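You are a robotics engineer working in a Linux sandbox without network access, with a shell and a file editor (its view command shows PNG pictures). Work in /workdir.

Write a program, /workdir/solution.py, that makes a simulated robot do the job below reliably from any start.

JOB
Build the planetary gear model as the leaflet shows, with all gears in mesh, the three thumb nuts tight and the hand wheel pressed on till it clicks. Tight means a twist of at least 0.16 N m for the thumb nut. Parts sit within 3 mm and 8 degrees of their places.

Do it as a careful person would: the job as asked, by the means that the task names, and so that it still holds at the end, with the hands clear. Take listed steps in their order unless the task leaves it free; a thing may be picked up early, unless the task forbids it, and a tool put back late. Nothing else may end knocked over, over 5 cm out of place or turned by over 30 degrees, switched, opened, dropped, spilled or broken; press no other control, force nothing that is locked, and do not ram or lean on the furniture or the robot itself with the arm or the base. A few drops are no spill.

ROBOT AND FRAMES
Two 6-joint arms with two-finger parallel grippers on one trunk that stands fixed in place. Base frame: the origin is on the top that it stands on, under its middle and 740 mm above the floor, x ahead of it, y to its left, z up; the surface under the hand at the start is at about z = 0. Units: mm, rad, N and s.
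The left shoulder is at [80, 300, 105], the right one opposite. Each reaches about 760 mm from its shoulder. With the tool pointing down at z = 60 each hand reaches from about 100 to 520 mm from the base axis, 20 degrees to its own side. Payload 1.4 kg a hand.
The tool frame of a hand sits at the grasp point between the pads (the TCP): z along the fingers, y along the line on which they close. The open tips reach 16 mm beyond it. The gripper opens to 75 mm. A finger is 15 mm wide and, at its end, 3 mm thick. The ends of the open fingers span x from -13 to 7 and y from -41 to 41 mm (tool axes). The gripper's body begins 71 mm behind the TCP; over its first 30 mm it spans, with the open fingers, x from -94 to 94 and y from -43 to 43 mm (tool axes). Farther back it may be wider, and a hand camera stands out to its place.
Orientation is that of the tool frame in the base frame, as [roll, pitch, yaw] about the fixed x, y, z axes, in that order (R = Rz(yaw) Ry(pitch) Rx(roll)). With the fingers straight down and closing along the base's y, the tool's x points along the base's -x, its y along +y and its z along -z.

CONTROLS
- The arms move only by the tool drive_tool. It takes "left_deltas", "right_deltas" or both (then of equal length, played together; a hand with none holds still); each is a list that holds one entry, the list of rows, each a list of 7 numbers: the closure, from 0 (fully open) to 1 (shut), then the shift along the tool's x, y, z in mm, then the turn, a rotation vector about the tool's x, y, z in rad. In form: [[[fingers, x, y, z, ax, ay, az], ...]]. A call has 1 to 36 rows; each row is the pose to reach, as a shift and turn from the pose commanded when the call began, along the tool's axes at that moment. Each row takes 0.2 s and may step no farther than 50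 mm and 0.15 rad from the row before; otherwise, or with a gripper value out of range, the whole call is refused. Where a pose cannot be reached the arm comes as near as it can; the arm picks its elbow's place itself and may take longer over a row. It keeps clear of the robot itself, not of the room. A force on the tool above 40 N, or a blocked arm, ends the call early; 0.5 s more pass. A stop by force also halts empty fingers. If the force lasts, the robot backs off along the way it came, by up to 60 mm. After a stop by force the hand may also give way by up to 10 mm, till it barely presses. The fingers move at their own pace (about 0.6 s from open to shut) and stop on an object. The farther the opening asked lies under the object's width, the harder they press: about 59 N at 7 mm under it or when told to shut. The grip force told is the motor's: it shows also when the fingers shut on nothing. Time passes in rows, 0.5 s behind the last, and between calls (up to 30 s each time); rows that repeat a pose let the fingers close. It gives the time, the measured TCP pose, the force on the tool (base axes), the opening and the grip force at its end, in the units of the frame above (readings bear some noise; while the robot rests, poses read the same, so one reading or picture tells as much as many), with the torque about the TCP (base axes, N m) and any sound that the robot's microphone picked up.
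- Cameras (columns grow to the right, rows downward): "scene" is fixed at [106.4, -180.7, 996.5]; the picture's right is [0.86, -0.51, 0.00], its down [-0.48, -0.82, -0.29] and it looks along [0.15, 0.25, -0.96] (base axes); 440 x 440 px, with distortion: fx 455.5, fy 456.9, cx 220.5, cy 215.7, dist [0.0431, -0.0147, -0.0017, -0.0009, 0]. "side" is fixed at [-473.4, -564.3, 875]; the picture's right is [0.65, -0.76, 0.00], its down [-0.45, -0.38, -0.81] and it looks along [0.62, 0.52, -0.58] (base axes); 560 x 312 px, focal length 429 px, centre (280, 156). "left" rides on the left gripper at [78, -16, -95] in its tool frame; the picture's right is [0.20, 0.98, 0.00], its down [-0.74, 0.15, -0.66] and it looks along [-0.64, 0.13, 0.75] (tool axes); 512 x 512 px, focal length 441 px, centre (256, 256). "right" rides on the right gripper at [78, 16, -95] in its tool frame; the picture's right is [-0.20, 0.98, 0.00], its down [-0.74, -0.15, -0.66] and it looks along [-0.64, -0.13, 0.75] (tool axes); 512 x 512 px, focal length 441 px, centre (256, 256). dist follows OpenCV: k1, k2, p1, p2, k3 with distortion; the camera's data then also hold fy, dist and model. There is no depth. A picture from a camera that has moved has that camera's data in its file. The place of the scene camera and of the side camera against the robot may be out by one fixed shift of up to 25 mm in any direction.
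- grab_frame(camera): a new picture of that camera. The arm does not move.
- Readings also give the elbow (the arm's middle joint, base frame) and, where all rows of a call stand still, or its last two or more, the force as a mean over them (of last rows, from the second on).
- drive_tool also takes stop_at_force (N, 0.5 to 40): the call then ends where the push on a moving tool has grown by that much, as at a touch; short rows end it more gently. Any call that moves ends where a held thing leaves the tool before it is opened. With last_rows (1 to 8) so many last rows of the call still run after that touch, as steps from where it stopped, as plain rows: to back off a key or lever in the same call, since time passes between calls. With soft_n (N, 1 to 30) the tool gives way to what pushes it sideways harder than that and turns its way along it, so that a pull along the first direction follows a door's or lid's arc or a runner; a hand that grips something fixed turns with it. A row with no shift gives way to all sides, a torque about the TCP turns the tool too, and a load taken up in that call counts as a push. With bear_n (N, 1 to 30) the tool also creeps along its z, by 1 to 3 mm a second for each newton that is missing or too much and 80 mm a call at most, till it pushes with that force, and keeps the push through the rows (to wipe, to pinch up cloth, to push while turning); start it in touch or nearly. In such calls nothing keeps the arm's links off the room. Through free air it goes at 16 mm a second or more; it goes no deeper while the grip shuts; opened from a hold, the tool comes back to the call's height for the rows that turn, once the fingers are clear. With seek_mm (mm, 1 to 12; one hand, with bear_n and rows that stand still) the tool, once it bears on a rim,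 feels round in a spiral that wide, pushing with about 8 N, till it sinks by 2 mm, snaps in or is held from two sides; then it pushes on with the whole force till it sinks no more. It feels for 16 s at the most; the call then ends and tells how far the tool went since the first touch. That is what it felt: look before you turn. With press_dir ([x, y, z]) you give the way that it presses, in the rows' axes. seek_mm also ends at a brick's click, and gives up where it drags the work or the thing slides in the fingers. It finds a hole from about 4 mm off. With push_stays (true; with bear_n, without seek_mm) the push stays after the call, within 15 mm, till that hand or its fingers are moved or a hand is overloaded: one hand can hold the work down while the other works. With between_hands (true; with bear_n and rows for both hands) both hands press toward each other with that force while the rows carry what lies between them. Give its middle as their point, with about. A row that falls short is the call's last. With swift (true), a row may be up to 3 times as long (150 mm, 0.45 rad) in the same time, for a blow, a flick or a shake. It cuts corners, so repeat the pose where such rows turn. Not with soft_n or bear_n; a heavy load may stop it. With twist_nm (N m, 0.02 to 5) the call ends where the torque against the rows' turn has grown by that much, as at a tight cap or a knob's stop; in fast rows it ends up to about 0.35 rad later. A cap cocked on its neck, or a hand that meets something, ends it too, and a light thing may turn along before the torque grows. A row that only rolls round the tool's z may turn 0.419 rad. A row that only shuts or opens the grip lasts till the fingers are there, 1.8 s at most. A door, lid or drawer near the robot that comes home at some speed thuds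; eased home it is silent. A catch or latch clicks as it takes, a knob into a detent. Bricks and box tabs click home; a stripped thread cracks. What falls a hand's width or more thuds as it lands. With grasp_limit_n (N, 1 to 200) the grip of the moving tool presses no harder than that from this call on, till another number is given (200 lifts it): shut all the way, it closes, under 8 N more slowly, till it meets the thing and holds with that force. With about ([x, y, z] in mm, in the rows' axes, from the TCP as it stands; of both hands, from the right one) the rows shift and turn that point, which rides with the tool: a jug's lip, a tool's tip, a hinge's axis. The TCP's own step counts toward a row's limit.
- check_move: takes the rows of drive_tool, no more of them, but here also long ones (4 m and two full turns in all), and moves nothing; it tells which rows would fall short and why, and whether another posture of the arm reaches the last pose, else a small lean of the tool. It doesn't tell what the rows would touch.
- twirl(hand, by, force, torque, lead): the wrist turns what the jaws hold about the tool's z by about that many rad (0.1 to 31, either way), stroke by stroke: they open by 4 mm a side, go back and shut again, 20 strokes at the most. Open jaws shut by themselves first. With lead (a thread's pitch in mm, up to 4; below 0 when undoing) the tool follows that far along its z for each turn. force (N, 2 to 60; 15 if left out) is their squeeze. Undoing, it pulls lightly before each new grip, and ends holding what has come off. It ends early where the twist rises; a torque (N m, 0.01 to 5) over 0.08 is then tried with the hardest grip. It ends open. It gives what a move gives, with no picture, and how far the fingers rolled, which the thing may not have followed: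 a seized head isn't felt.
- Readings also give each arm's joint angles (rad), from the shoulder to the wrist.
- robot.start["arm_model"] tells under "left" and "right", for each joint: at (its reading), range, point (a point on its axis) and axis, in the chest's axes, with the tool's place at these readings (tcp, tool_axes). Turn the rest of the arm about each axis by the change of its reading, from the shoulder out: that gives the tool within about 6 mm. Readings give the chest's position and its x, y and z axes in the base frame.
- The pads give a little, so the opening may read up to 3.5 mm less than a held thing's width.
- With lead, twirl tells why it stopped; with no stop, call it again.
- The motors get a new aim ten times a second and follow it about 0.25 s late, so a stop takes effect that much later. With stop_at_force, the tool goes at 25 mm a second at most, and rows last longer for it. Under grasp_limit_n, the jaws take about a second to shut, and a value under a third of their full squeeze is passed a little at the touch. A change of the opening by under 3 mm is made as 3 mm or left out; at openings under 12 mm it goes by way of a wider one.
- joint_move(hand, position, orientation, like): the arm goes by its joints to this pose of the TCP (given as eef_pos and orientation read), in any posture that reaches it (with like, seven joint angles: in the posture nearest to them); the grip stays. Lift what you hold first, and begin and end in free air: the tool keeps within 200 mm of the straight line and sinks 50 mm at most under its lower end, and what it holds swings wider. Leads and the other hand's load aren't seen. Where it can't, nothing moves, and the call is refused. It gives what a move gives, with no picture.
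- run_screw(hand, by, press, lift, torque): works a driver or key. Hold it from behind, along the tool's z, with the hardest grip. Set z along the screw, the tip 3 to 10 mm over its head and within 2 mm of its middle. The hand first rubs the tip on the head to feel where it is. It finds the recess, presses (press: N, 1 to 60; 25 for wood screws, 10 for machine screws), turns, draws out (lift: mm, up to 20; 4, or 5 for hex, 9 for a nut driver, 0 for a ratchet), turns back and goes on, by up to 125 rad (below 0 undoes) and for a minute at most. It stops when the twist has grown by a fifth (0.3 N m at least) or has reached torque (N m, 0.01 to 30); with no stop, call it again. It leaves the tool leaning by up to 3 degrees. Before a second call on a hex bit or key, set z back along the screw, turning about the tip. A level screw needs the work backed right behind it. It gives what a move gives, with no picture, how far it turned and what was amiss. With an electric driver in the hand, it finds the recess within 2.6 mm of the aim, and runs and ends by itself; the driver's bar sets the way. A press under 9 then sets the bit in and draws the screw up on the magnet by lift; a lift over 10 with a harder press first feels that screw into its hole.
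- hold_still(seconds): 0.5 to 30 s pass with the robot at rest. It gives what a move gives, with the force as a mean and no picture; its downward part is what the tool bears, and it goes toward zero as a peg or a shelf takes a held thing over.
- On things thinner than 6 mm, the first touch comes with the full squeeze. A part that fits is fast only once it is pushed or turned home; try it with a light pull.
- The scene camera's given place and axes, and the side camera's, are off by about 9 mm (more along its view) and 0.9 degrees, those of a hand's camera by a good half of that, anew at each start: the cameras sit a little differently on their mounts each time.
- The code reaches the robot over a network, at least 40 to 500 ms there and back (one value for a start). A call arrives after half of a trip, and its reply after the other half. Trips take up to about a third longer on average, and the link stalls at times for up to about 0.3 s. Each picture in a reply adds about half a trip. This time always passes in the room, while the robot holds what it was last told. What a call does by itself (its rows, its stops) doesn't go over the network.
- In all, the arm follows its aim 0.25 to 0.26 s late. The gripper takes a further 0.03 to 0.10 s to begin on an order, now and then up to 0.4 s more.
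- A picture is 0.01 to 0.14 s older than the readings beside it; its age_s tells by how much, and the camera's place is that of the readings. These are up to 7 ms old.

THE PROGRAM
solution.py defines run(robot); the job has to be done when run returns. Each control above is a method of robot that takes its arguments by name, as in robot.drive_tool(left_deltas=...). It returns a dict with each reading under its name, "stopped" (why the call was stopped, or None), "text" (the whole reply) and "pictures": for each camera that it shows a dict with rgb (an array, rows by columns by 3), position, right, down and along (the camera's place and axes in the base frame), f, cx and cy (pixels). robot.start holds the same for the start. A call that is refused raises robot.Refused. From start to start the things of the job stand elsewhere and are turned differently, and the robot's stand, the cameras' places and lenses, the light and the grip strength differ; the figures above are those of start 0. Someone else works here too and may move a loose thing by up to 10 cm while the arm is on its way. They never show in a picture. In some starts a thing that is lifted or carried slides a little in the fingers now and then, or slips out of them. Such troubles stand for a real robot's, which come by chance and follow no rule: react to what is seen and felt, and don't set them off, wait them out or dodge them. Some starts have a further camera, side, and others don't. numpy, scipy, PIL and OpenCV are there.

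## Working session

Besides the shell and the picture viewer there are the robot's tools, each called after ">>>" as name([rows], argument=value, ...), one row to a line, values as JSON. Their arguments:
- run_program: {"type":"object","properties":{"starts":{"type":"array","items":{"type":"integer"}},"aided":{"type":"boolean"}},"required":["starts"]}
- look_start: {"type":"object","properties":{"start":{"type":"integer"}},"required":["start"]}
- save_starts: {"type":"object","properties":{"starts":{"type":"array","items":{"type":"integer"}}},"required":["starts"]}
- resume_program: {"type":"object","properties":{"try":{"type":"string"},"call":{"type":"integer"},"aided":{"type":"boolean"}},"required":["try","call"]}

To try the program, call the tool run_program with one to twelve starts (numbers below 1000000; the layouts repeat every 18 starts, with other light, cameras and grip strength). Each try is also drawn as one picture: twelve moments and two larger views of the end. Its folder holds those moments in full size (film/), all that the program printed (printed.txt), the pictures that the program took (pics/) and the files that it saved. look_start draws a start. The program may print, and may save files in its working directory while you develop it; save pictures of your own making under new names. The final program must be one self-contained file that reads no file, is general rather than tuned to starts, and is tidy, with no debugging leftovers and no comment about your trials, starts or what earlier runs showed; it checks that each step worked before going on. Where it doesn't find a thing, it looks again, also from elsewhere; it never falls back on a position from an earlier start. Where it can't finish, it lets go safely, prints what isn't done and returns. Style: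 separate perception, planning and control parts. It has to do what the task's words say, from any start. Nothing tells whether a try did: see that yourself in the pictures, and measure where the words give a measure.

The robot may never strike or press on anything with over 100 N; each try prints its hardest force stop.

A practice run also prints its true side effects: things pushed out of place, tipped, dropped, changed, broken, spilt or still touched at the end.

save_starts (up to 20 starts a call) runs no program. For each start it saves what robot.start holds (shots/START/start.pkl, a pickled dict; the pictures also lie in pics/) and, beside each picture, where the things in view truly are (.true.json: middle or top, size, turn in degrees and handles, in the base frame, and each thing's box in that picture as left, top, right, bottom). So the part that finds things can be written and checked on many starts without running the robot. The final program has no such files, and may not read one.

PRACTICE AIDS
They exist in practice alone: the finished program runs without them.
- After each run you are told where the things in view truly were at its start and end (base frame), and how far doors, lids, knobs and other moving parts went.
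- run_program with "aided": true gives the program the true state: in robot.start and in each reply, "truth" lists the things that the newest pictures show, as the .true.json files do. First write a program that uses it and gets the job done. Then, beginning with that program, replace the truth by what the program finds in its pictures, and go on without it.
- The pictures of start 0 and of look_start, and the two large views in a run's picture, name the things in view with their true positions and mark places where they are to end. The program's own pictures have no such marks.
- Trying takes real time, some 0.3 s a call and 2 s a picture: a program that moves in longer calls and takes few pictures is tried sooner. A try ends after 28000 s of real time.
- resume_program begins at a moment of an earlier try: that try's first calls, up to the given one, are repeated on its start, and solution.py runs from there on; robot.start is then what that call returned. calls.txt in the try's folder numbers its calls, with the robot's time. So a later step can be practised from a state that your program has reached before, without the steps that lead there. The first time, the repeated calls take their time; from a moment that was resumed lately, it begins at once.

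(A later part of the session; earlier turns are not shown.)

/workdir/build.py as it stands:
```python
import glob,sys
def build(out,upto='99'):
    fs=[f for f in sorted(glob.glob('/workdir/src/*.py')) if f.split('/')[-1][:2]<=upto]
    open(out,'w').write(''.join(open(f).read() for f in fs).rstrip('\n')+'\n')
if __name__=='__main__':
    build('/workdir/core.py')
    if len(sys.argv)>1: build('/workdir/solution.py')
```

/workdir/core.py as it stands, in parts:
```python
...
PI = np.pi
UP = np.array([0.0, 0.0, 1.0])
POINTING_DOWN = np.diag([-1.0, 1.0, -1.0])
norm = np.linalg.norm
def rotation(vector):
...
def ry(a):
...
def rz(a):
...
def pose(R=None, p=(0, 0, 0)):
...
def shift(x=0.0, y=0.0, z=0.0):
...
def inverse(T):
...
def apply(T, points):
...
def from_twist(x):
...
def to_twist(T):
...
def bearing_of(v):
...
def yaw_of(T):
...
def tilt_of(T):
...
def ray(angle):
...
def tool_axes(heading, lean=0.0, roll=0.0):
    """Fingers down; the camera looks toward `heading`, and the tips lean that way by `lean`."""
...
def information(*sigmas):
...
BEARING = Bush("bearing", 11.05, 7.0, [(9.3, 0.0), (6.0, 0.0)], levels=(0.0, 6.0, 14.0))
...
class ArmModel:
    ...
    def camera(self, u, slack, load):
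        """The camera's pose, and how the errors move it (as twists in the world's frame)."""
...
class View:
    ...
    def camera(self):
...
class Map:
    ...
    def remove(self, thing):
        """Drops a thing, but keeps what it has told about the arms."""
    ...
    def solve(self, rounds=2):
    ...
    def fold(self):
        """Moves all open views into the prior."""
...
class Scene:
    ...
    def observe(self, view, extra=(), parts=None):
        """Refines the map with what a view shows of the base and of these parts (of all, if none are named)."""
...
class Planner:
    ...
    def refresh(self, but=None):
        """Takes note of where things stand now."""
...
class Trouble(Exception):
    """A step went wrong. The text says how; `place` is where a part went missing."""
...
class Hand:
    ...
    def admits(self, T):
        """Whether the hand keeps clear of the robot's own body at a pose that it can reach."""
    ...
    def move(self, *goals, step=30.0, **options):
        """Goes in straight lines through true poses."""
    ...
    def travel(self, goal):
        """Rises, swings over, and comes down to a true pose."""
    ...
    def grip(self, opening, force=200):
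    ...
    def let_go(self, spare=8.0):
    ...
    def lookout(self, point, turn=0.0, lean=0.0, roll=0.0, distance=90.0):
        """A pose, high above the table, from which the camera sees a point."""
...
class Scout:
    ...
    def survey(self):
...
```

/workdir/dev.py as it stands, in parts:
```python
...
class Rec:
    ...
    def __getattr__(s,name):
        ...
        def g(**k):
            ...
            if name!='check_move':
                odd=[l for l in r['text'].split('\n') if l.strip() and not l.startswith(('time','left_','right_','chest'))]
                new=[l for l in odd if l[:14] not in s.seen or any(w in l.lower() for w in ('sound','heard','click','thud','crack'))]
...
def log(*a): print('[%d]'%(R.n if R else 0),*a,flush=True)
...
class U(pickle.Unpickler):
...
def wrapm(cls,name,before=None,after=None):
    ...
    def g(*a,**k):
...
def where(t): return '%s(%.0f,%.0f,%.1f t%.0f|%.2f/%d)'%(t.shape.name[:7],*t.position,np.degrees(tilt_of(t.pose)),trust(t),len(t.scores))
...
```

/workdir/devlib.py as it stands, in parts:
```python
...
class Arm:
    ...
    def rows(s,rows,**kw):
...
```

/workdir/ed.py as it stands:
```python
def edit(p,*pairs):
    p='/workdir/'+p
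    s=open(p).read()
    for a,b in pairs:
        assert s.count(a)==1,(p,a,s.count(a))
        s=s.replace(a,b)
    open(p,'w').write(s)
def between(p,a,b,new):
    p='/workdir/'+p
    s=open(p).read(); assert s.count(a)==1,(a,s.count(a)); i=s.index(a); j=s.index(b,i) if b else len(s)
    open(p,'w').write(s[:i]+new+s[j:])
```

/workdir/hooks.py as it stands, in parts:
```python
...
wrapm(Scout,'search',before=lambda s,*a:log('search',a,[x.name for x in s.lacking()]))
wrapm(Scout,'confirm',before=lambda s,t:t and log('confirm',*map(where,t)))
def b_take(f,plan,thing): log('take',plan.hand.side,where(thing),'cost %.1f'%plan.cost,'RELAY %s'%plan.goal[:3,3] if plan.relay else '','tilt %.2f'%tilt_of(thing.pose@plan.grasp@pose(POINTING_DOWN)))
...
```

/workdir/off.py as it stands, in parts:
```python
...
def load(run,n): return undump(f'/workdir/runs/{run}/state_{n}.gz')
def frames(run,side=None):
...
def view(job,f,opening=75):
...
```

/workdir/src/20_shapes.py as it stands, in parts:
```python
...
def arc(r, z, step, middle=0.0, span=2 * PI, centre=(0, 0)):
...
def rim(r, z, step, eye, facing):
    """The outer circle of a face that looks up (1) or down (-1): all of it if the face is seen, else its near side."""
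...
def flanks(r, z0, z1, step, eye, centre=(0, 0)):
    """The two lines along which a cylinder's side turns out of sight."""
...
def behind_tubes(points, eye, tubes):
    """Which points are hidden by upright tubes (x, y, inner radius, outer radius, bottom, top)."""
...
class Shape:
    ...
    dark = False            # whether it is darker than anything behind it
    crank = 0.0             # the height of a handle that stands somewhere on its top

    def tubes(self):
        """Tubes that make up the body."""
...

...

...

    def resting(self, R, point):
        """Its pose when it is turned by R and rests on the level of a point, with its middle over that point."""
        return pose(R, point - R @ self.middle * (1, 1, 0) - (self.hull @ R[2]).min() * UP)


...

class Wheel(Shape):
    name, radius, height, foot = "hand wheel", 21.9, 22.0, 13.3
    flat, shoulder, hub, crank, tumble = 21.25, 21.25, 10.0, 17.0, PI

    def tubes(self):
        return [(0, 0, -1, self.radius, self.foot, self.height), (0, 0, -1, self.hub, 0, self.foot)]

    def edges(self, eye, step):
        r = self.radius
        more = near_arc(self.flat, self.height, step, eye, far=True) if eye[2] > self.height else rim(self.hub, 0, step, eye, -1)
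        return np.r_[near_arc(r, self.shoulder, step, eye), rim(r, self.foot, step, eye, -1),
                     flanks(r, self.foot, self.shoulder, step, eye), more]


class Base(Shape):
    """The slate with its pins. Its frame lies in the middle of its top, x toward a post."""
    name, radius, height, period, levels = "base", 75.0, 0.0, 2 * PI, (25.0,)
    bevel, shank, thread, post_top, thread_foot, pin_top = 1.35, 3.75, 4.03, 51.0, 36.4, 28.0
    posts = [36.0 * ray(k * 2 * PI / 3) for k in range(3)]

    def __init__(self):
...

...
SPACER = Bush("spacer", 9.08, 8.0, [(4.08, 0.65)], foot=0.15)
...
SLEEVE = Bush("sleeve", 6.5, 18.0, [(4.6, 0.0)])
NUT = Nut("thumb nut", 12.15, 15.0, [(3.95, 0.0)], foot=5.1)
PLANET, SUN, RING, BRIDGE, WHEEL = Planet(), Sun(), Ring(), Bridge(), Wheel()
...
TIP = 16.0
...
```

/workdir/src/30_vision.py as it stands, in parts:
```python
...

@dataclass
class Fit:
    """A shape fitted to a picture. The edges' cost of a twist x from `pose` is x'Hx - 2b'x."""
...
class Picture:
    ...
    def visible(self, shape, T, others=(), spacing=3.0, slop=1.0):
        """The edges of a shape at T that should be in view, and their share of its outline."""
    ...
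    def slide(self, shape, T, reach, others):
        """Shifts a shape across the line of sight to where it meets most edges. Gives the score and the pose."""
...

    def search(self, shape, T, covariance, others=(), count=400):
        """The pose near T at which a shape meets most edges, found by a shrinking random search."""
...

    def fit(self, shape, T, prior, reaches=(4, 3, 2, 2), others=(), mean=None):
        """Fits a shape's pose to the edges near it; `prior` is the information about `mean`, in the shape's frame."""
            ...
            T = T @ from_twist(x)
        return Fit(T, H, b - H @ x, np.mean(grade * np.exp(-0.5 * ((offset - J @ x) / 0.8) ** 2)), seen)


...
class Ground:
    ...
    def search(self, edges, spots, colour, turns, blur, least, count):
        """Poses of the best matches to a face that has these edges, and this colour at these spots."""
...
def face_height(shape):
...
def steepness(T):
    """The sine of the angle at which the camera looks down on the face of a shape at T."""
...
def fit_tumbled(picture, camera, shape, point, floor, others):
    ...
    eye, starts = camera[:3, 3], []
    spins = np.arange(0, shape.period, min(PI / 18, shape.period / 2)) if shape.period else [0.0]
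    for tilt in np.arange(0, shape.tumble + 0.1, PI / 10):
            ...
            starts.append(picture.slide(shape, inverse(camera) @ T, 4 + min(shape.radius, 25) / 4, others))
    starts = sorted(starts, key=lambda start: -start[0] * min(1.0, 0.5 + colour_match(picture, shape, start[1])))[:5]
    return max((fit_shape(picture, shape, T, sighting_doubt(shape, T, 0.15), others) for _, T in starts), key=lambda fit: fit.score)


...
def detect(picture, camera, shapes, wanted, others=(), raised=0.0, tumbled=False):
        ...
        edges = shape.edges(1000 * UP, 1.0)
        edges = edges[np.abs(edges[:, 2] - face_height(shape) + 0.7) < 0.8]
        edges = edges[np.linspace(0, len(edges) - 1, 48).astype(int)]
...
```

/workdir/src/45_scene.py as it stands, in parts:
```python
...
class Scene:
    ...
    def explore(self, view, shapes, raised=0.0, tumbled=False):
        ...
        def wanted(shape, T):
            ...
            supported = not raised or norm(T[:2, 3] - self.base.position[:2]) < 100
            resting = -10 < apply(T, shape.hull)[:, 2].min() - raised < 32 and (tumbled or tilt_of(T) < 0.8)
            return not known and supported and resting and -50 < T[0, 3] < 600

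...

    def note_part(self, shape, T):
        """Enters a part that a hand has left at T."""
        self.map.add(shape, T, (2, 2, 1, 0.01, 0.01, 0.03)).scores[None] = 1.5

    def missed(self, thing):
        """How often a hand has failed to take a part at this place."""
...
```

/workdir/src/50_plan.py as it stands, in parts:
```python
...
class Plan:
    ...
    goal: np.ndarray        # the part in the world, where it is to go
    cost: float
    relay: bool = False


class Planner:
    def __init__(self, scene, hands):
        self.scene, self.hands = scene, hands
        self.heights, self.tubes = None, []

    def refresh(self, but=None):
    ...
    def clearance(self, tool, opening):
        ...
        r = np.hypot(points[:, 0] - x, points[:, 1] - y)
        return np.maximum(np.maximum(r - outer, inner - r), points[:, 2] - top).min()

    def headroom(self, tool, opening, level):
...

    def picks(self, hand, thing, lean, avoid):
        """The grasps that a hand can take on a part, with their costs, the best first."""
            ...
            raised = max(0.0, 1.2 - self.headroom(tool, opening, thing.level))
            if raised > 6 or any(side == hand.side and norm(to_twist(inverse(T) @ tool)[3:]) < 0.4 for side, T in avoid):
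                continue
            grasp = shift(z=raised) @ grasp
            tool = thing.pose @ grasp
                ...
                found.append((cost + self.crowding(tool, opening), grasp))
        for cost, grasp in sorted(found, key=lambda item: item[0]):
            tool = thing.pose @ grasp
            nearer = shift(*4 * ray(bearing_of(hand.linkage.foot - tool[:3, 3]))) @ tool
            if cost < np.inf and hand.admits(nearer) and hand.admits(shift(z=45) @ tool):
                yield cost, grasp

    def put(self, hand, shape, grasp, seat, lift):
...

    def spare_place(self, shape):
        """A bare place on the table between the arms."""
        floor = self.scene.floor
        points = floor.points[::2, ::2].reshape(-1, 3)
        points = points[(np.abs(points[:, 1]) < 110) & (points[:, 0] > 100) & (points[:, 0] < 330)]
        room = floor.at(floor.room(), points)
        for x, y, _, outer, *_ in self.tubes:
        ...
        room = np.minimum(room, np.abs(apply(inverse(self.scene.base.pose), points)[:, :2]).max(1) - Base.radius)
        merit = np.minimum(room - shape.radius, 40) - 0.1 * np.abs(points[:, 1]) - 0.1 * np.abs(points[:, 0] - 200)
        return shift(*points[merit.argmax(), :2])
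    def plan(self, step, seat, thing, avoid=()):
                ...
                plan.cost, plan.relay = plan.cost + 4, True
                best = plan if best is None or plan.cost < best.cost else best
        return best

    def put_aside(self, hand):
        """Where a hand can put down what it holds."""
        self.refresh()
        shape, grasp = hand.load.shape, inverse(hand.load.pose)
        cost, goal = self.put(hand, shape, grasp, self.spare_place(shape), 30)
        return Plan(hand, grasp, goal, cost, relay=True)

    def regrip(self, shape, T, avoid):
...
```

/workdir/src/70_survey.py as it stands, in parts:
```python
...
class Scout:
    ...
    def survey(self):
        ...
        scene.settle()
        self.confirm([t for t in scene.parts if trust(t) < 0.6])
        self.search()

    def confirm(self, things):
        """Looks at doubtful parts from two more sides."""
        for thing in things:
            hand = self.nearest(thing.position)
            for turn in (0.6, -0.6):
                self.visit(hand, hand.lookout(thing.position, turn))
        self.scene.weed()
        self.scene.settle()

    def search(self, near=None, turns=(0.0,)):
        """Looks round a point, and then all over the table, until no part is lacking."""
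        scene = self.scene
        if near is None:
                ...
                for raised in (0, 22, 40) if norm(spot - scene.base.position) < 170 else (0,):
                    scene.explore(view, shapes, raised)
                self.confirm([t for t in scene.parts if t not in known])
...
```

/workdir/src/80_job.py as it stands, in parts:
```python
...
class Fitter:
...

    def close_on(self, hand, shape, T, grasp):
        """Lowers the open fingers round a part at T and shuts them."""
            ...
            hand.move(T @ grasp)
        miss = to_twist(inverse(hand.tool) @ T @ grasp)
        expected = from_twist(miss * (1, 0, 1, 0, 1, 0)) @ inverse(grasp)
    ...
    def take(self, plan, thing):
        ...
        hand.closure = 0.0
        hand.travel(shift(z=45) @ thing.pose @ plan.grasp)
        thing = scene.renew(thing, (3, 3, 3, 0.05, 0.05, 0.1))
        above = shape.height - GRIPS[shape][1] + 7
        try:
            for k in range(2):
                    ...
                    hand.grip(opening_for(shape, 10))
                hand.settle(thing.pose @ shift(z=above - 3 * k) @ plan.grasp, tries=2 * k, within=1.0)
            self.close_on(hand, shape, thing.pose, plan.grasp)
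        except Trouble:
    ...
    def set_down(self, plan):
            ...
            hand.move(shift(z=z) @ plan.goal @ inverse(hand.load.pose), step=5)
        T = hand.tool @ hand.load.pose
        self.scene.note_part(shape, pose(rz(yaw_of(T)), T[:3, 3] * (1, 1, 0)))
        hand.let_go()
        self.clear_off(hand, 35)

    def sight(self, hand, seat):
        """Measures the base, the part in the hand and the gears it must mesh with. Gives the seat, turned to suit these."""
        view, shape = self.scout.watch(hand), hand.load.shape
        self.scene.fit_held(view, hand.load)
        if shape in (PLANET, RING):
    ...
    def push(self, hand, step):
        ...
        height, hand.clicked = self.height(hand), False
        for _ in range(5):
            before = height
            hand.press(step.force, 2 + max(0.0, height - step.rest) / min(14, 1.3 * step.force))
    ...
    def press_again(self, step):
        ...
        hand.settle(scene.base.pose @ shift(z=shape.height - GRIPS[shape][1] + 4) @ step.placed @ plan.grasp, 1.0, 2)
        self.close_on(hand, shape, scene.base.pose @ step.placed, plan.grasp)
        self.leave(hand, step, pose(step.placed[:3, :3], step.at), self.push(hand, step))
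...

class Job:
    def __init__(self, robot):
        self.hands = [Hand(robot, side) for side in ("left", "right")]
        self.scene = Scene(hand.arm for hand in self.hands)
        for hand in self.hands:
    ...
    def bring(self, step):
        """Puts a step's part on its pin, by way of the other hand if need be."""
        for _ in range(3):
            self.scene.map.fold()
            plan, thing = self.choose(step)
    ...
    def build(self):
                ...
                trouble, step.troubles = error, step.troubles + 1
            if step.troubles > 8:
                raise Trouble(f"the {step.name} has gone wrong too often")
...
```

View /workdir/view/a.png

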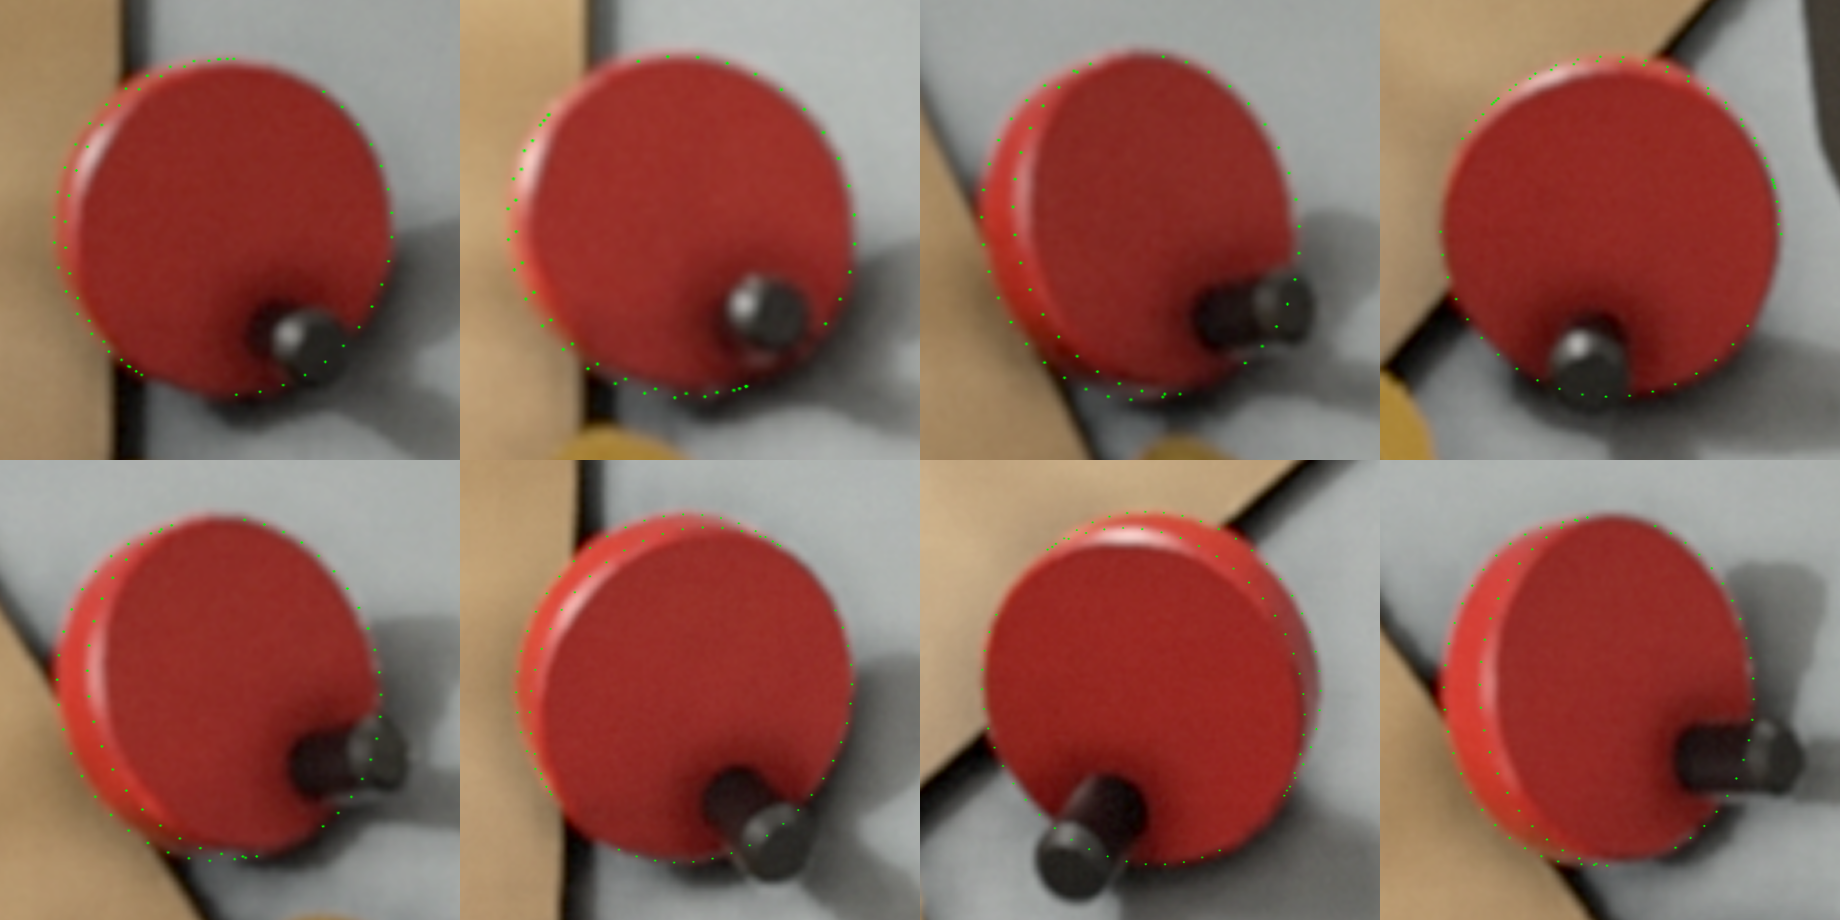

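```bash
cd /workdir && python3 - <<'EOF'
from ed import *
between('src/20_shapes.py','class Wheel(Shape):','class Base(Shape):','''class Wheel(Shape):
    """Red all over and with rounded edges, so only its silhouette is plain."""
    name, radius, height, foot = "hand wheel", 22.0, 22.0, 12.5
    fillet, hub, crank, tumble = 1.5, 9.0, 17.0, PI

    def tubes(self):
        return [(0, 0, -1, self.radius, self.foot, self.height), (0, 0, -1, self.hub, 0, self.foot)]

    def edges(self, eye, step):
        bottom, top = self.foot + self.fillet, self.height - self.fillet
        edges = arc(self.radius - self.fillet, 0, step)
        out, sight = edges[:, :3] / (self.radius - self.fillet), eye - edges[:, :3] - self.middle
        slope = np.arctan(-np.sum(sight * out, 1) / sight[:, 2])[:, None]
        edges[:, :3] += self.fillet * (np.cos(slope) * out + np.sin(slope) * UP) + np.where(slope > 0, top, bottom) * UP
        edges = edges[~behind_tubes(edges[:, :3], eye, self.tubes()[1:])]
        below = [rim(self.hub, 0, step, eye, -1)] if steepness(inverse(shift(*eye)) @ shift()) < 0.4 else []
        return np.vstack([edges, flanks(self.radius, bottom, top, 2 * step, eye), *below])


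'''.replace('steepness(inverse(shift(*eye)) @ shift()) < 0.4','eye[2] < 0.4 * norm(eye)').replace("        edges = edges[~behind_tubes(edges[:, :3], eye, self.tubes()[1:])]\n",""))
edit('src/30_vision.py',('face_height(shape) + 0.7) < 0.8]','face_height(shape) + 1) < 1.1]'))
EOF
python3 build.py; cat > o4.py <<'EOF'
from off import *
from scipy.optimize import minimize
S=[]
for run,n0,last in (('034_start36',177,400),('034_start43',103,100),('034_start44',104,100),('034_start50',95,100)):
    job=load(run,n0); sc=job.scene; V=[]
    w=[t for t in sc.parts if t.shape is WHEEL]
    T=w[0].pose if w else pose(rotation((.35,-.75,0)),np.array([364.1,-247,19.7])-rotation((.35,-.75,0))@WHEEL.middle)
    for n,s,f in frames(run,'right'):
        if n>last or n<40 or len(V)>7: continue
        v=view(job,f)
        if v.u is None: continue
        G=inverse(v.camera)@T
        if G[2,3]>0 and norm(G[:3,3])<290 and v.picture.visible(WHEEL,G)[1]>.9 and not any(norm(v.camera[:3,3]-x.camera[:3,3])<30 for x in V):
            sc.observe(v,parts=[t for t in sc.parts if t.shape is not WHEEL]); v.picture.maps={}; V.append(v)
    S.append([T,V]); print(run,len(V))
def joint(T,V):
    for reach in (4,3,2,2):
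        H=information(5,5,5,.3,.3,1e-4); b=np.zeros(6); sc=[]
        for v in V:
            G=inverse(v.camera)@T; g=v.picture.fit(WHEEL,G,information(.4,.4,.3,.005,.005,1e-4),(reach,2)); e=to_twist(inverse(g.pose)@G)
            s=np.linalg.inv(np.eye(6)+g.H@np.diag([.3,.3,.3,.003,.003,.003])**2); H=H+s@g.H; b+=s@(g.b-g.H@e); sc.append(g.score)
        T=T@from_twist(np.linalg.solve(H,b))
    return T,np.mean(sc)
for r,f,foot in itertools.product((21.7,22),(1,1.5,2),(12,13,14)):
    Wheel.radius,Wheel.fillet,Wheel.foot=r,f,foot
    o=[joint(*s) for s in S]
    print(r,f,foot,'%.3f'%np.mean([x[1] for x in o]),' '.join('%.2f z%.1f t%.1f'%(x[1],x[0][2,3],np.degrees(tilt_of(x[0]))) for x in o))
EOF
python3 o4.py
```

```text
034_start36 8
034_start43 1
034_start44 1
034_start50 0
21.7 1 12 nan 0.57 z7.6 t48.4 0.71 z8.0 t1.5 0.67 z7.8 t2.5 nan z6.1 t0.1
21.7 1 13 nan 0.58 z7.4 t47.0 0.72 z8.5 t0.6 0.66 z8.1 t1.1 nan z6.1 t0.1
21.7 1 14 nan 0.57 z7.3 t45.7 0.72 z8.7 t1.7 0.65 z7.7 t1.0 nan z6.1 t0.1
21.7 1.5 12 nan 0.58 z7.8 t47.6 0.72 z8.8 t0.8 0.67 z8.4 t1.5 nan z6.1 t0.1
21.7 1.5 13 nan 0.57 z7.7 t46.3 0.72 z9.2 t1.3 0.65 z7.9 t0.9 nan z6.1 t0.1
21.7 1.5 14 nan 0.56 z7.3 t44.9 0.72 z9.2 t2.8 0.66 z7.4 t2.7 nan z6.1 t0.1
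21.7 2 12 nan 0.57 z8.0 t46.9 0.72 z9.5 t1.1 0.65 z8.0 t1.2 nan z6.1 t0.1
21.7 2 13 nan 0.56 z7.8 t45.6 0.72 z9.7 t2.5 0.65 z7.8 t2.5 nan z6.1 t0.1
21.7 2 14 nan 0.46 z7.7 t46.8 0.51 z9.6 t0.5 0.65 z8.0 t3.8 nan z6.1 t0.1
22 1 12 nan 0.47 z7.6 t48.5 0.71 z5.3 t1.6 0.67 z4.9 t2.4 nan z6.1 t0.1
22 1 13 nan 0.51 z7.1 t47.6 0.72 z5.7 t0.8 0.67 z5.3 t1.1 nan z6.1 t0.1
22 1 14 nan 0.54 z6.6 t46.3 0.72 z5.8 t1.8 0.66 z5.4 t0.7 nan z6.1 t0.1
22 1.5 12 nan 0.50 z7.5 t48.2 0.72 z6.0 t0.9 0.67 z5.7 t1.5 nan z6.1 t0.1
22 1.5 13 nan 0.54 z7.0 t47.0 0.72 z6.2 t1.5 0.66 z5.8 t0.3 nan z6.1 t0.1
22 1.5 14 nan 0.54 z6.8 t45.7 0.72 z6.4 t2.9 0.65 z5.9 t1.7 nan z6.1 t0.1
22 2 12 nan 0.53 z7.4 t47.6 0.73 z6.7 t1.1 0.65 z6.2 t0.3 nan z6.1 t0.1
22 2 13 nan 0.54 z7.2 t46.3 0.72 z6.8 t2.5 0.65 z6.0 t1.6 nan z6.1 t0.1
22 2 14 nan 0.54 z7.0 t44.9 0.71 z6.9 t4.0 0.65 z5.9 t3.2 nan z6.1 t0.1
numpy/_core/fromnumeric.py:3860: RuntimeWarning: Mean of empty slice.
  return _methods._mean(a, axis=axis, dtype=dtype,
numpy/_core/_methods.py:144: RuntimeWarning: invalid value encountered in scalar divide
  ret = ret.dtype.type(ret / rcount)
```

```bash
cd /workdir && python3 - <<'EOF'
from ed import *
edit('src/20_shapes.py',
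('"hand wheel", 22.0, 22.0, 12.5\n    fillet, hub, crank, tumble = 1.5, 9.0, 17.0, PI','"hand wheel", 21.9, 22.0, 12.7\n    fillet, hub, crank, plain, tumble = 1.5, 9.0, 17.0, 0.85, PI'),
('''    crank = 0.0             # the height of a handle that stands somewhere on its top
''','''    crank = 0.0             # the height of a handle that stands somewhere on its top
    plain = 1.0             # the share of its outline that this handle leaves free
'''),
('''    def resting(self, R, point):
        """Its pose when it is turned by R and rests on the level of a point, with its middle over that point."""
        return pose(R, point - R @ self.middle * (1, 1, 0) - (self.hull @ R[2]).min() * UP)
''','''    def centred(self, R, point):
        """Its pose when it is turned by R and has its middle at a point."""
        return pose(R, point - R @ self.middle)

    def lowest(self, T):
        return apply(T, self.hull)[:, 2].min()

    def orientations(self):
        """A coarse grid of all the ways in which it can lie."""
        spins = np.arange(0, self.period, min(PI / 18, self.period / 2)) if self.period else [0.0]
        return [rz(way) @ ry(tilt) @ rz(spin - way) for tilt in np.arange(0, self.tumble + 0.1, PI / 10) for spin in spins
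                for way in np.linspace(0, 2 * PI, int(1 + 20 * abs(np.sin(tilt))), endpoint=False)]
'''))
between('src/30_vision.py','    spins = np.arange(0, shape.period, min(','    starts = sorted(starts','''    for R in shape.orientations():
        height = floor - shape.lowest(shape.centred(R, 0))
        T = shape.centred(R, eye + (point - eye) * (height - eye[2]) / (point[2] - eye[2]))
        starts.append(picture.slide(shape, inverse(camera) @ T, 4 + min(shape.radius, 25) / 4, others))
''')
edit('src/30_vision.py',('(offset - J @ x) / 0.8) ** 2)), seen)','(offset - J @ x) / 0.8) ** 2)) / shape.plain, seen)'))
edit('src/45_scene.py',
('-10 < apply(T, shape.hull)[:, 2].min() - raised < 32','-10 < shape.lowest(T) - raised < 32'),
('''    def note_part(self, shape, T):''','''    def reorient(self, thing, views):
        """Tries a part in all the ways it can lie against these views together, and enters it anew if another is better."""
        shape, middle = thing.shape, apply(thing.pose, thing.shape.middle)
        sights = [(view.picture, inverse(view.camera), self.in_front(view, thing)) for view in views]

        def merit(T):
            return sum(picture.slide(shape, back @ T, 3, others)[0] for picture, back, others in sights)

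        best = max((shape.centred(R, middle) for R in shape.orientations()), key=merit)
        if len(views) > 1 and merit(best) > merit(thing.pose):
            self.discard(thing)
            self.map.add(shape, best, (2, 2, 2, 0.07, 0.07, 0.07))

    def note_part(self, shape, T):'''))
between('src/70_survey.py','    def confirm(self, things):','    def search(self','''    def confirm(self, things):
        """Looks at doubtful parts from two more sides, and at those that do not lie flat from three."""
        for thing in things:
            hand = self.nearest(thing.position)
            views = [self.visit(hand, hand.lookout(thing.position, turn)) for turn in (0.7, -0.7)]
            if thing.level is None:
                views.append(self.visit(hand, hand.lookout(thing.position, lean=-0.15, distance=75)))
                self.scene.reorient(thing, [view for view in views if view])
        self.scene.weed()
        self.scene.settle()

''')
edit('src/70_survey.py',('if trust(t) < 0.6])','if trust(t) < 0.6 or tilt_of(t.pose) > 0.3])'),
('scene.explore(view, shapes, raised)','scene.explore(view, shapes, raised, tumbled=True)'))

edit('src/50_plan.py',
('''    cost: float
    relay: bool = False
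''','''    cost: float
    relay: bool = False     # whether the goal is only a place on the table

    def approach(self, shape, T):
        """The way by which the open fingers come to a part at T, in its frame: its direction and its length."""
        if tilt_of(self.grasp @ pose(POINTING_DOWN)) < 0.65:
            return UP, shape.height - GRIPS[shape][1]
        return T[2, :3], shape.radius + 4
'''),
('''        return np.maximum(np.maximum(r - outer, inner - r), points[:, 2] - top).min()
''','''        body = apply(tool, HAND_BODY)
        return min(np.maximum(np.maximum(r - outer, inner - r), points[:, 2] - top).min(), (body[:, 2] - self.floor(body)).min() - 6)
'''),
('''            if raised > 6 or any(side == hand.side and norm(to_twist(inverse(T) @ tool)[3:]) < 0.4 for side, T in avoid):
                continue
''','''            if raised > 6 or tilt_of(tool @ pose(POINTING_DOWN)) > 0.7 or tried(hand, tool, avoid):
                continue
'''),
('''        for cost, grasp in sorted(found, key=lambda item: item[0]):
            tool = thing.pose @ grasp
            nearer = shift(*4 * ray(bearing_of(hand.linkage.foot - tool[:3, 3]))) @ tool
            if cost < np.inf and hand.admits(nearer) and hand.admits(shift(z=45) @ tool):
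                yield cost, grasp
''','''        return ((cost, grasp) for cost, grasp in sorted(found, key=lambda item: item[0])
                if cost < np.inf and self.admits(hand, thing.pose @ grasp))
'''),
('''    def picks(self, hand, thing, lean, avoid):''','''    def admits(self, hand, tool):
        nearer = shift(*4 * ray(bearing_of(hand.linkage.foot - tool[:3, 3]))) @ tool
        return hand.admits(nearer) and hand.admits(shift(z=45) @ tool)

    def picks(self, hand, thing, lean, avoid):'''),
('''@dataclass
class Plan:''','''def tried(hand, tool, avoid):
    return any(side == hand.side and norm(to_twist(inverse(T) @ tool)[3:]) < 0.4 for side, T in avoid)


@dataclass
class Plan:'''),
('''    def spare_place(self, shape):
        """A bare place on the table between the arms."""
        floor = self.scene.floor
        points = floor.points[::2, ::2].reshape(-1, 3)
        points = points[(np.abs(points[:, 1]) < 110) & (points[:, 0] > 100) & (points[:, 0] < 330)]
''','''    def side_picks(self, hand, thing, avoid):
        """Grasps across a part that lies on its side or its top, leaning toward the end that belongs up."""
        shape, found = thing.shape, []
        middle, opening = apply(thing.pose, shape.middle), opening_for(shape, 10)
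        ways = np.arange(12) * PI / 6 if tilt_of(thing.pose) > 3 else bearing_of(thing.pose[:3, 2]) + np.array([0, PI])
        for way, lean in itertools.product(ways, (0.62, 0.4, 0.1, -0.1, -0.4, -0.62)):
            tool = pose(tool_axes(way, lean), middle) @ shift(0.5, 0, 4 - TIP)
            raised = max(0.0, 1.0 - self.headroom(tool, opening, 0))
            grasp = inverse(thing.pose) @ shift(z=raised) @ tool
            turn = tilt_of(grasp @ pose(POINTING_DOWN))
            turn = min(turn, PI - turn) if shape.tumble <= PI / 2 else turn
            if raised < 4 and not tried(hand, tool, avoid):
                cost = self.strain(hand, tool, (0, 45)) + self.crowding(thing.pose @ grasp, opening) + 0.5 * raised + 8 * turn
                found += [(cost, grasp)] * int(cost < np.inf)
        return (item for item in sorted(found, key=lambda item: item[0]) if self.admits(hand, thing.pose @ item[1]))

    def stand(self, hand, shape, grasp):
        """The best way to put a part on the table as nearly upright as this grasp allows: its cost and the part's pose."""
        best, place = (np.inf, None), self.spare_place(shape, hand)[:3, 3]
        for heading, lean in itertools.product(np.arange(24) * PI / 12, np.linspace(-0.62, 0.62, 7)):
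            T = shape.centred(tool_axes(heading, lean) @ grasp[:3, :3].T, place)
            T = shift(z=-min(shape.lowest(T), self.headroom(T @ grasp, opening_for(shape, 8), 0) - 2.5)) @ T
            tilt = min(tilt_of(T), PI - tilt_of(T)) if shape.tumble <= PI / 2 else tilt_of(T)
            cost = self.strain(hand, T @ grasp, (0, 30)) + 10 * tilt
            if cost < best[0]:
                best = min(best, (cost + self.crowding(T @ grasp, opening_for(shape, 8)), T), key=lambda item: item[0])
        return best

    def righting(self, hand, thing, avoid):
        """How a hand can turn a part that has fallen over toward upright, or None."""
        for cost, grasp in itertools.islice(self.side_picks(hand, thing, avoid), 3):
            more, goal = self.stand(hand, thing.shape, grasp)
            if more < np.inf:
                return Plan(hand, grasp, goal, cost + more, relay=True)
        return None

    def spare_place(self, shape, hand=None):
        """A bare place on the table, between the arms or else in front of this hand."""
        floor = self.scene.floor
        ideal = np.array([200.0, 0.0]) if hand is None else hand.linkage.foot[:2] * (1, 0.6) + (170, 0)
        points = floor.points[::2, ::2].reshape(-1, 3)
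        points = points[(np.abs(points[:, :2] - ideal - (15, 0)) < 112).all(1)]
'''),
('''40) - 0.1 * np.abs(points[:, 1]) - 0.1 * np.abs(points[:, 0] - 200)''','''40) - 0.1 * np.abs(points[:, :2] - ideal).sum(1)'''),
('''                best = plan if best is None or plan.cost < best.cost else best
        return best
''','''                best = plan if best is None or plan.cost < best.cost else best
        if best is None and tilt_of(thing.pose) > 0.6 and thing.shape.radius < 30:
            plans = [self.righting(hand, thing, avoid) for hand in self.hands]
            best = min(filter(None, plans), key=lambda plan: plan.cost, default=None)
        return best
'''),
('''        cost, goal = self.put(hand, shape, grasp, self.spare_place(shape), 30)
        return Plan(hand, grasp, goal, cost, relay=True)
''','''        cost, goal = self.stand(hand, shape, grasp)
        return Plan(hand, grasp, self.spare_place(shape) if goal is None else goal, cost, relay=True)
'''))

between('src/80_job.py','    def close_on(self','        miss = to_twist(inverse(hand.tool) @ T @ grasp)','''    def close_on(self, plan, shape, T):
        """Lowers the open fingers round a part at T and shuts them."""
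        hand, grasp = plan.hand, plan.grasp
        hand.move(T @ grasp, step=4)
        short = (inverse(T) @ hand.tool - grasp)[:3, 3] @ plan.approach(shape, T)[0]
        if short > 4.5:
            raise Trouble(f"the fingers do not get down round the {shape.name}", T[:3, 3])
        if short > 0.8:
            hand.move(T @ grasp)
''')
edit('src/80_job.py',
('''        hand.travel(shift(z=45) @ thing.pose @ plan.grasp)
        thing = scene.renew(thing, (3, 3, 3, 0.05, 0.05, 0.1))
        above = shape.height - GRIPS[shape][1] + 7
''','''        way, length = plan.approach(shape, thing.pose)
        hand.travel(shift(z=25) @ thing.pose @ shift(*20 * way) @ plan.grasp)
        thing = scene.renew(thing, (3, 3, 3, 0.05, 0.05, 0.1))
'''),
('''thing.pose @ shift(z=above - 3 * k) @ plan.grasp''','''thing.pose @ shift(*(length + 7 - 3 * k) * way) @ plan.grasp'''),
('self.close_on(hand, shape, thing.pose, plan.grasp)','self.close_on(plan, shape, thing.pose)'),
('self.close_on(hand, shape, scene.base.pose @ step.placed, plan.grasp)','self.close_on(plan, shape, scene.base.pose @ step.placed)'),
('''        T = hand.tool @ hand.load.pose
        self.scene.note_part(shape, pose(rz(yaw_of(T)), T[:3, 3] * (1, 1, 0)))
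        hand.let_go()
        self.clear_off(hand, 35)
''','''        T = hand.tool @ hand.load.pose
        hand.let_go()
        self.clear_off(hand, 35)
        if tilt_of(T) < 0.15:
            self.scene.note_part(shape, pose(rz(yaw_of(T)), T[:3, 3] * (1, 1, 0)))
        else:
            hand.grip(WIDEST)
            self.scout.search(T[:3, 3])
'''),
('''        for _ in range(3):
            self.scene.map.fold()''','''        for _ in range(5):
            self.scene.map.fold()'''))
EOF
python3 build.py && python3 lint.py
cat > o5.py <<'EOF'
from off import *
job=load('034_start36',231); sc=job.scene
Hand.admits=lambda s,T:True
steps={s.shape:s for s in leaflet()}
def show(shape,T):
    th=sc.map.add(shape,T); th.scores[0]=1.5; st=steps[shape]; t0=time.process_time()
    p=job.planner.plan(st,sc.base.pose@shift(*st.at),th); sc.map.remove(th)
    print(shape.name,T[:3,3].round(),'tilt %.0f way %.0f'%tuple(np.degrees([tilt_of(T),bearing_of(T[:3,2])])),'%.1fs'%(time.process_time()-t0),end=' -> ')
    if p: print(p.hand.side,'cost %.1f'%p.cost,'relay' if p.relay else 'direct','tool tilt %.2f'%tilt_of(T@p.grasp@pose(POINTING_DOWN)),'goal',p.goal[:3,3].round(),'tilt %.0f'%np.degrees(tilt_of(p.goal)),'low %.1f'%shape.lowest(p.goal),'tool %.2f'%tilt_of(p.goal@p.grasp@pose(POINTING_DOWN)))
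    else: print(None)
show(WHEEL,WHEEL.centred(rotation((.35,-.75,0)),np.array([364.1,-247,19.7])))
for t in sc.parts:
    if t.shape is NUT: T=t.pose; sc.map.remove(t); show(NUT,T)
rs=np.random.default_rng(0)
for shape,tilt in ((SLEEVE,PI/2),(SLEEVE,PI/2),(SLEEVE,PI/2),(SLEEVE,PI/2),(SLEEVE,PI/2),(SPACER,PI/2),(NUT,PI/2),(NUT,PI),(NUT,.8),(NUT,.8),(WHEEL,.82),(WHEEL,.82),(WHEEL,2.7),(SUN,2),(PLANET,PI/2)):
    R=rz(rs.uniform(0,7))@ry(tilt); T=shape.centred(R,np.array([rs.uniform(150,230),rs.uniform(-250,50),0])); T=shift(z=-shape.lowest(T))@T; show(shape,T)
EOF
python3 o5.py
```

```text
unused globals set()
unknown attrs {'grab_frame', 'Refused', 'check_move', 'start', 'hold_still', 'drive_tool', '__dict__'}
unused attrs {'k', 'y'}
long lines [1376]
hand wheel [ 376. -242.    8.] tilt 47 way -155 0.1s -> right cost 6.4 relay tool tilt 0.63 goal [174.   2.   0.] tilt 0 low 0.0 tool 0.20
thumb nut [ 508. -238.   -0.] tilt 0 way 12 0.1s -> right cost 4.0 direct tool tilt 0.40 goal [311. 115.  64.] tilt 0 low 64.2 tool 0.40
thumb nut [ 453. -125.    5.] tilt 0 way -159 0.1s -> right cost 2.8 direct tool tilt 0.40 goal [311. 115.  64.] tilt 0 low 64.2 tool 0.40
thumb nut [ 317. -233.    4.] tilt 32 way -88 0.0s -> right cost 2.7 direct tool tilt 0.16 goal [311. 115.  64.] tilt 0 low 64.2 tool 0.40
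sleeve [ 174. -229.    6.] tilt 90 way -105 0.2s -> right cost 13.4 relay tool tilt 0.62 goal [ 189. -178.   19.] tilt 161 low 0.0 tool 0.62
sleeve [206.  23.   6.] tilt 90 way 7 0.2s -> right cost 13.2 relay tool tilt 0.62 goal [ 188. -180.   19.] tilt 161 low 0.0 tool 0.62
sleeve [212. -79.   6.] tilt 90 way -117 0.3s -> right cost 13.1 relay tool tilt 0.62 goal [ 184. -176.    2.] tilt 19 low -0.0 tool 0.62
sleeve [ 207. -252.    6.] tilt 90 way 15 0.2s -> right cost 16.6 relay tool tilt 0.40 goal [ 181. -178.    3.] tilt 32 low -0.0 tool 0.62
sleeve [144. -29.   6.] tilt 90 way -16 0.2s -> right cost 13.4 relay tool tilt 0.62 goal [ 183. -178.    2.] tilt 19 low 0.0 tool 0.62
spacer [218. -91.   9.] tilt 90 way 70 0.3s -> right cost 12.1 relay tool tilt 0.62 goal [ 187. -179.   13.] tilt 161 low 2.9 tool 0.62
thumb nut [ 189. -250.   12.] tilt 90 way 120 0.2s -> right cost 12.2 relay tool tilt 0.62 goal [ 183. -178.    2.] tilt 19 low 0.0 tool 0.62
thumb nut [204. -56.  15.] tilt 180 way 50 0.3s -> left cost 42.0 relay tool tilt 0.62 goal [185. 175.  16.] tilt 109 low 0.0 tool 0.62
thumb nut [184.  56.   5.] tilt 46 way -113 0.0s -> left cost 2.9 direct tool tilt 0.40 goal [311. 115.  64.] tilt 0 low 64.2 tool 0.40
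thumb nut [199. -59.   5.] tilt 46 way 33 0.0s -> left cost 3.0 direct tool tilt 0.40 goal [311. 115.  64.] tilt 0 low 64.2 tool 0.40
hand wheel [ 180. -197.    7.] tilt 47 way -84 0.1s -> right cost 6.3 relay tool tilt 0.62 goal [174.   2.   0.] tilt 0 low 0.0 tool 0.20
hand wheel [ 188. -145.    7.] tilt 47 way -71 0.1s -> right cost 6.2 relay tool tilt 0.62 goal [174.   2.   0.] tilt 0 low 0.0 tool 0.20
hand wheel [228.  32.  29.] tilt 155 way -165 0.2s -> right cost 32.3 relay tool tilt 0.62 goal [ 159. -169.   20.] tilt 84 low 0.0 tool 0.62
sun gear [ 213. -166.   23.] tilt 115 way 144 0.2s -> right cost 19.8 relay tool tilt 0.62 goal [ 158. -178.   12.] tilt 44 low 0.0 tool 0.62
planet gear [ 180. -127.   18.] tilt 90 way -122 0.2s -> left cost 12.0 relay tool tilt 0.62 goal [181. 183.  17.] tilt 161 low 0.0 tool 0.62
```

```bash
cd /workdir && python3 - <<'EOF'
from ed import *
edit('src/45_scene.py',("0.01, 0.01, 0.03)).scores[None] = 1.5\n","0.01, 0.01, 0.03)).scores[None] = 1.5\n        self.map.solve(1)\n"))
edit('hooks.py',("wrapm(Scout,'confirm',before=lambda s,t:t and log('confirm',*map(where,t)))","wrapm(Scout,'confirm',before=lambda s,t:t and log('confirm',*map(where,t)),after=lambda r,s,t:t and log('  ->',*[where(p) for p in s.scene.parts if any(norm(p.position-q.position)<30 for q in t)]))"))
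edit('dev.py',("not l.startswith(('time','left_','right_','chest'))","not l.startswith(('time','left_','right_','chest','left joints','right joints','taken'))"))
EOF
cat > exp.py <<'EOF'
from dev import *
import hooks,dev
def only(job,*keep):
    job.steps[:]=[s for s in job.steps if any(k in s.name for k in keep)]
def drops(*shapes):
    """practice the recovery: open the fingers once in mid-carry"""
    todo=list(shapes); f=Hand.drive
    def drive(h,rows,**o):
        if h.load and h.load.shape in todo and not o and traceback.extract_stack()[-3].name=='travel':
            todo.remove(h.load.shape); k=max(2,len(rows)//2); log('DROP',h.load.shape.name)
            R=[[h.closure if i<k-1 else 1-min(75,h.opening+14)/75,*map(float,r)] for i,r in enumerate(rows[:k+1])]; R+=[[1.0,*R[-1][1:]]]*4
            r=h.robot.drive_tool(**{h.side+'_deltas':[R]}); return r
        return f(h,rows,**o)
    Hand.drive=drive
def topple(job,shape):
    P=job.planner; o=[]
    for t in (t for t in job.scene.parts if t.shape is shape):
        P.refresh(t); o+=[(*p,h,t) for h in job.hands for p in itertools.islice(P.picks(h,t,.6,[]),1)]
    _,g,h,t=min(o,key=lambda x:x[0]); job.fitter.take(Plan(h,g,t.pose,0),t)
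    for x in [x for x in job.scene.parts if x.shape is shape]: job.scene.discard(x)
    T=shape.centred(tool_axes(.5,-.62)@g[:3,:3].T,P.spare_place(shape,h)[:3,3]); T=shift(z=-min(shape.lowest(T),P.headroom(T@g,30,0)-2.5))@T
    job.fitter.set_down(Plan(h,g,T,0,True))
def run(job,start):
    try:
        job.scout.survey()
        Fitter.tighten=lambda *a:None
        p1=('spacer on post 1','bearing on post 1')
        if start==54: only(job,'centre','sun','wheel')
        if start==55: only(job,*p1,'sleeve on post 1'); drops(SLEEVE,SLEEVE)
        if start==56: only(job,*p1,'sleeve on post 1'); topple(job,SLEEVE)
        if start==57: only(job,*p1); drops(SPACER,BEARING)
        if start==58: only(job,'nut'); drops(NUT,NUT,NUT)
        if start==59: only(job,'centre','sun','wheel'); drops(SUN,WHEEL)
        if start==60: only(job,*p1,'planet gear on post 1'); drops(PLANET)
        if start==63: only(job,'nut on post 1'); topple(job,NUT)
        job.build()
    except job.errors as e: log('STOPPED',repr(e)); traceback.print_exc(file=sys.stdout)
    job.stand_back()
EOF
python3 - <<'EOF'
from ed import *
edit('src/80_job.py',("            if step.troubles > 8:","            if step.troubles > self.PATIENCE:"),("class Job:\n","class Job:\n    PATIENCE = 8            # troubles that one step may have\n\n"))
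edit('exp.py',("        Fitter.tighten=","        Job.PATIENCE=3\n        Fitter.tighten="))
EOF
python3 build.py && python3 -c "import hooks,exp"
```

```text
(no output)
```

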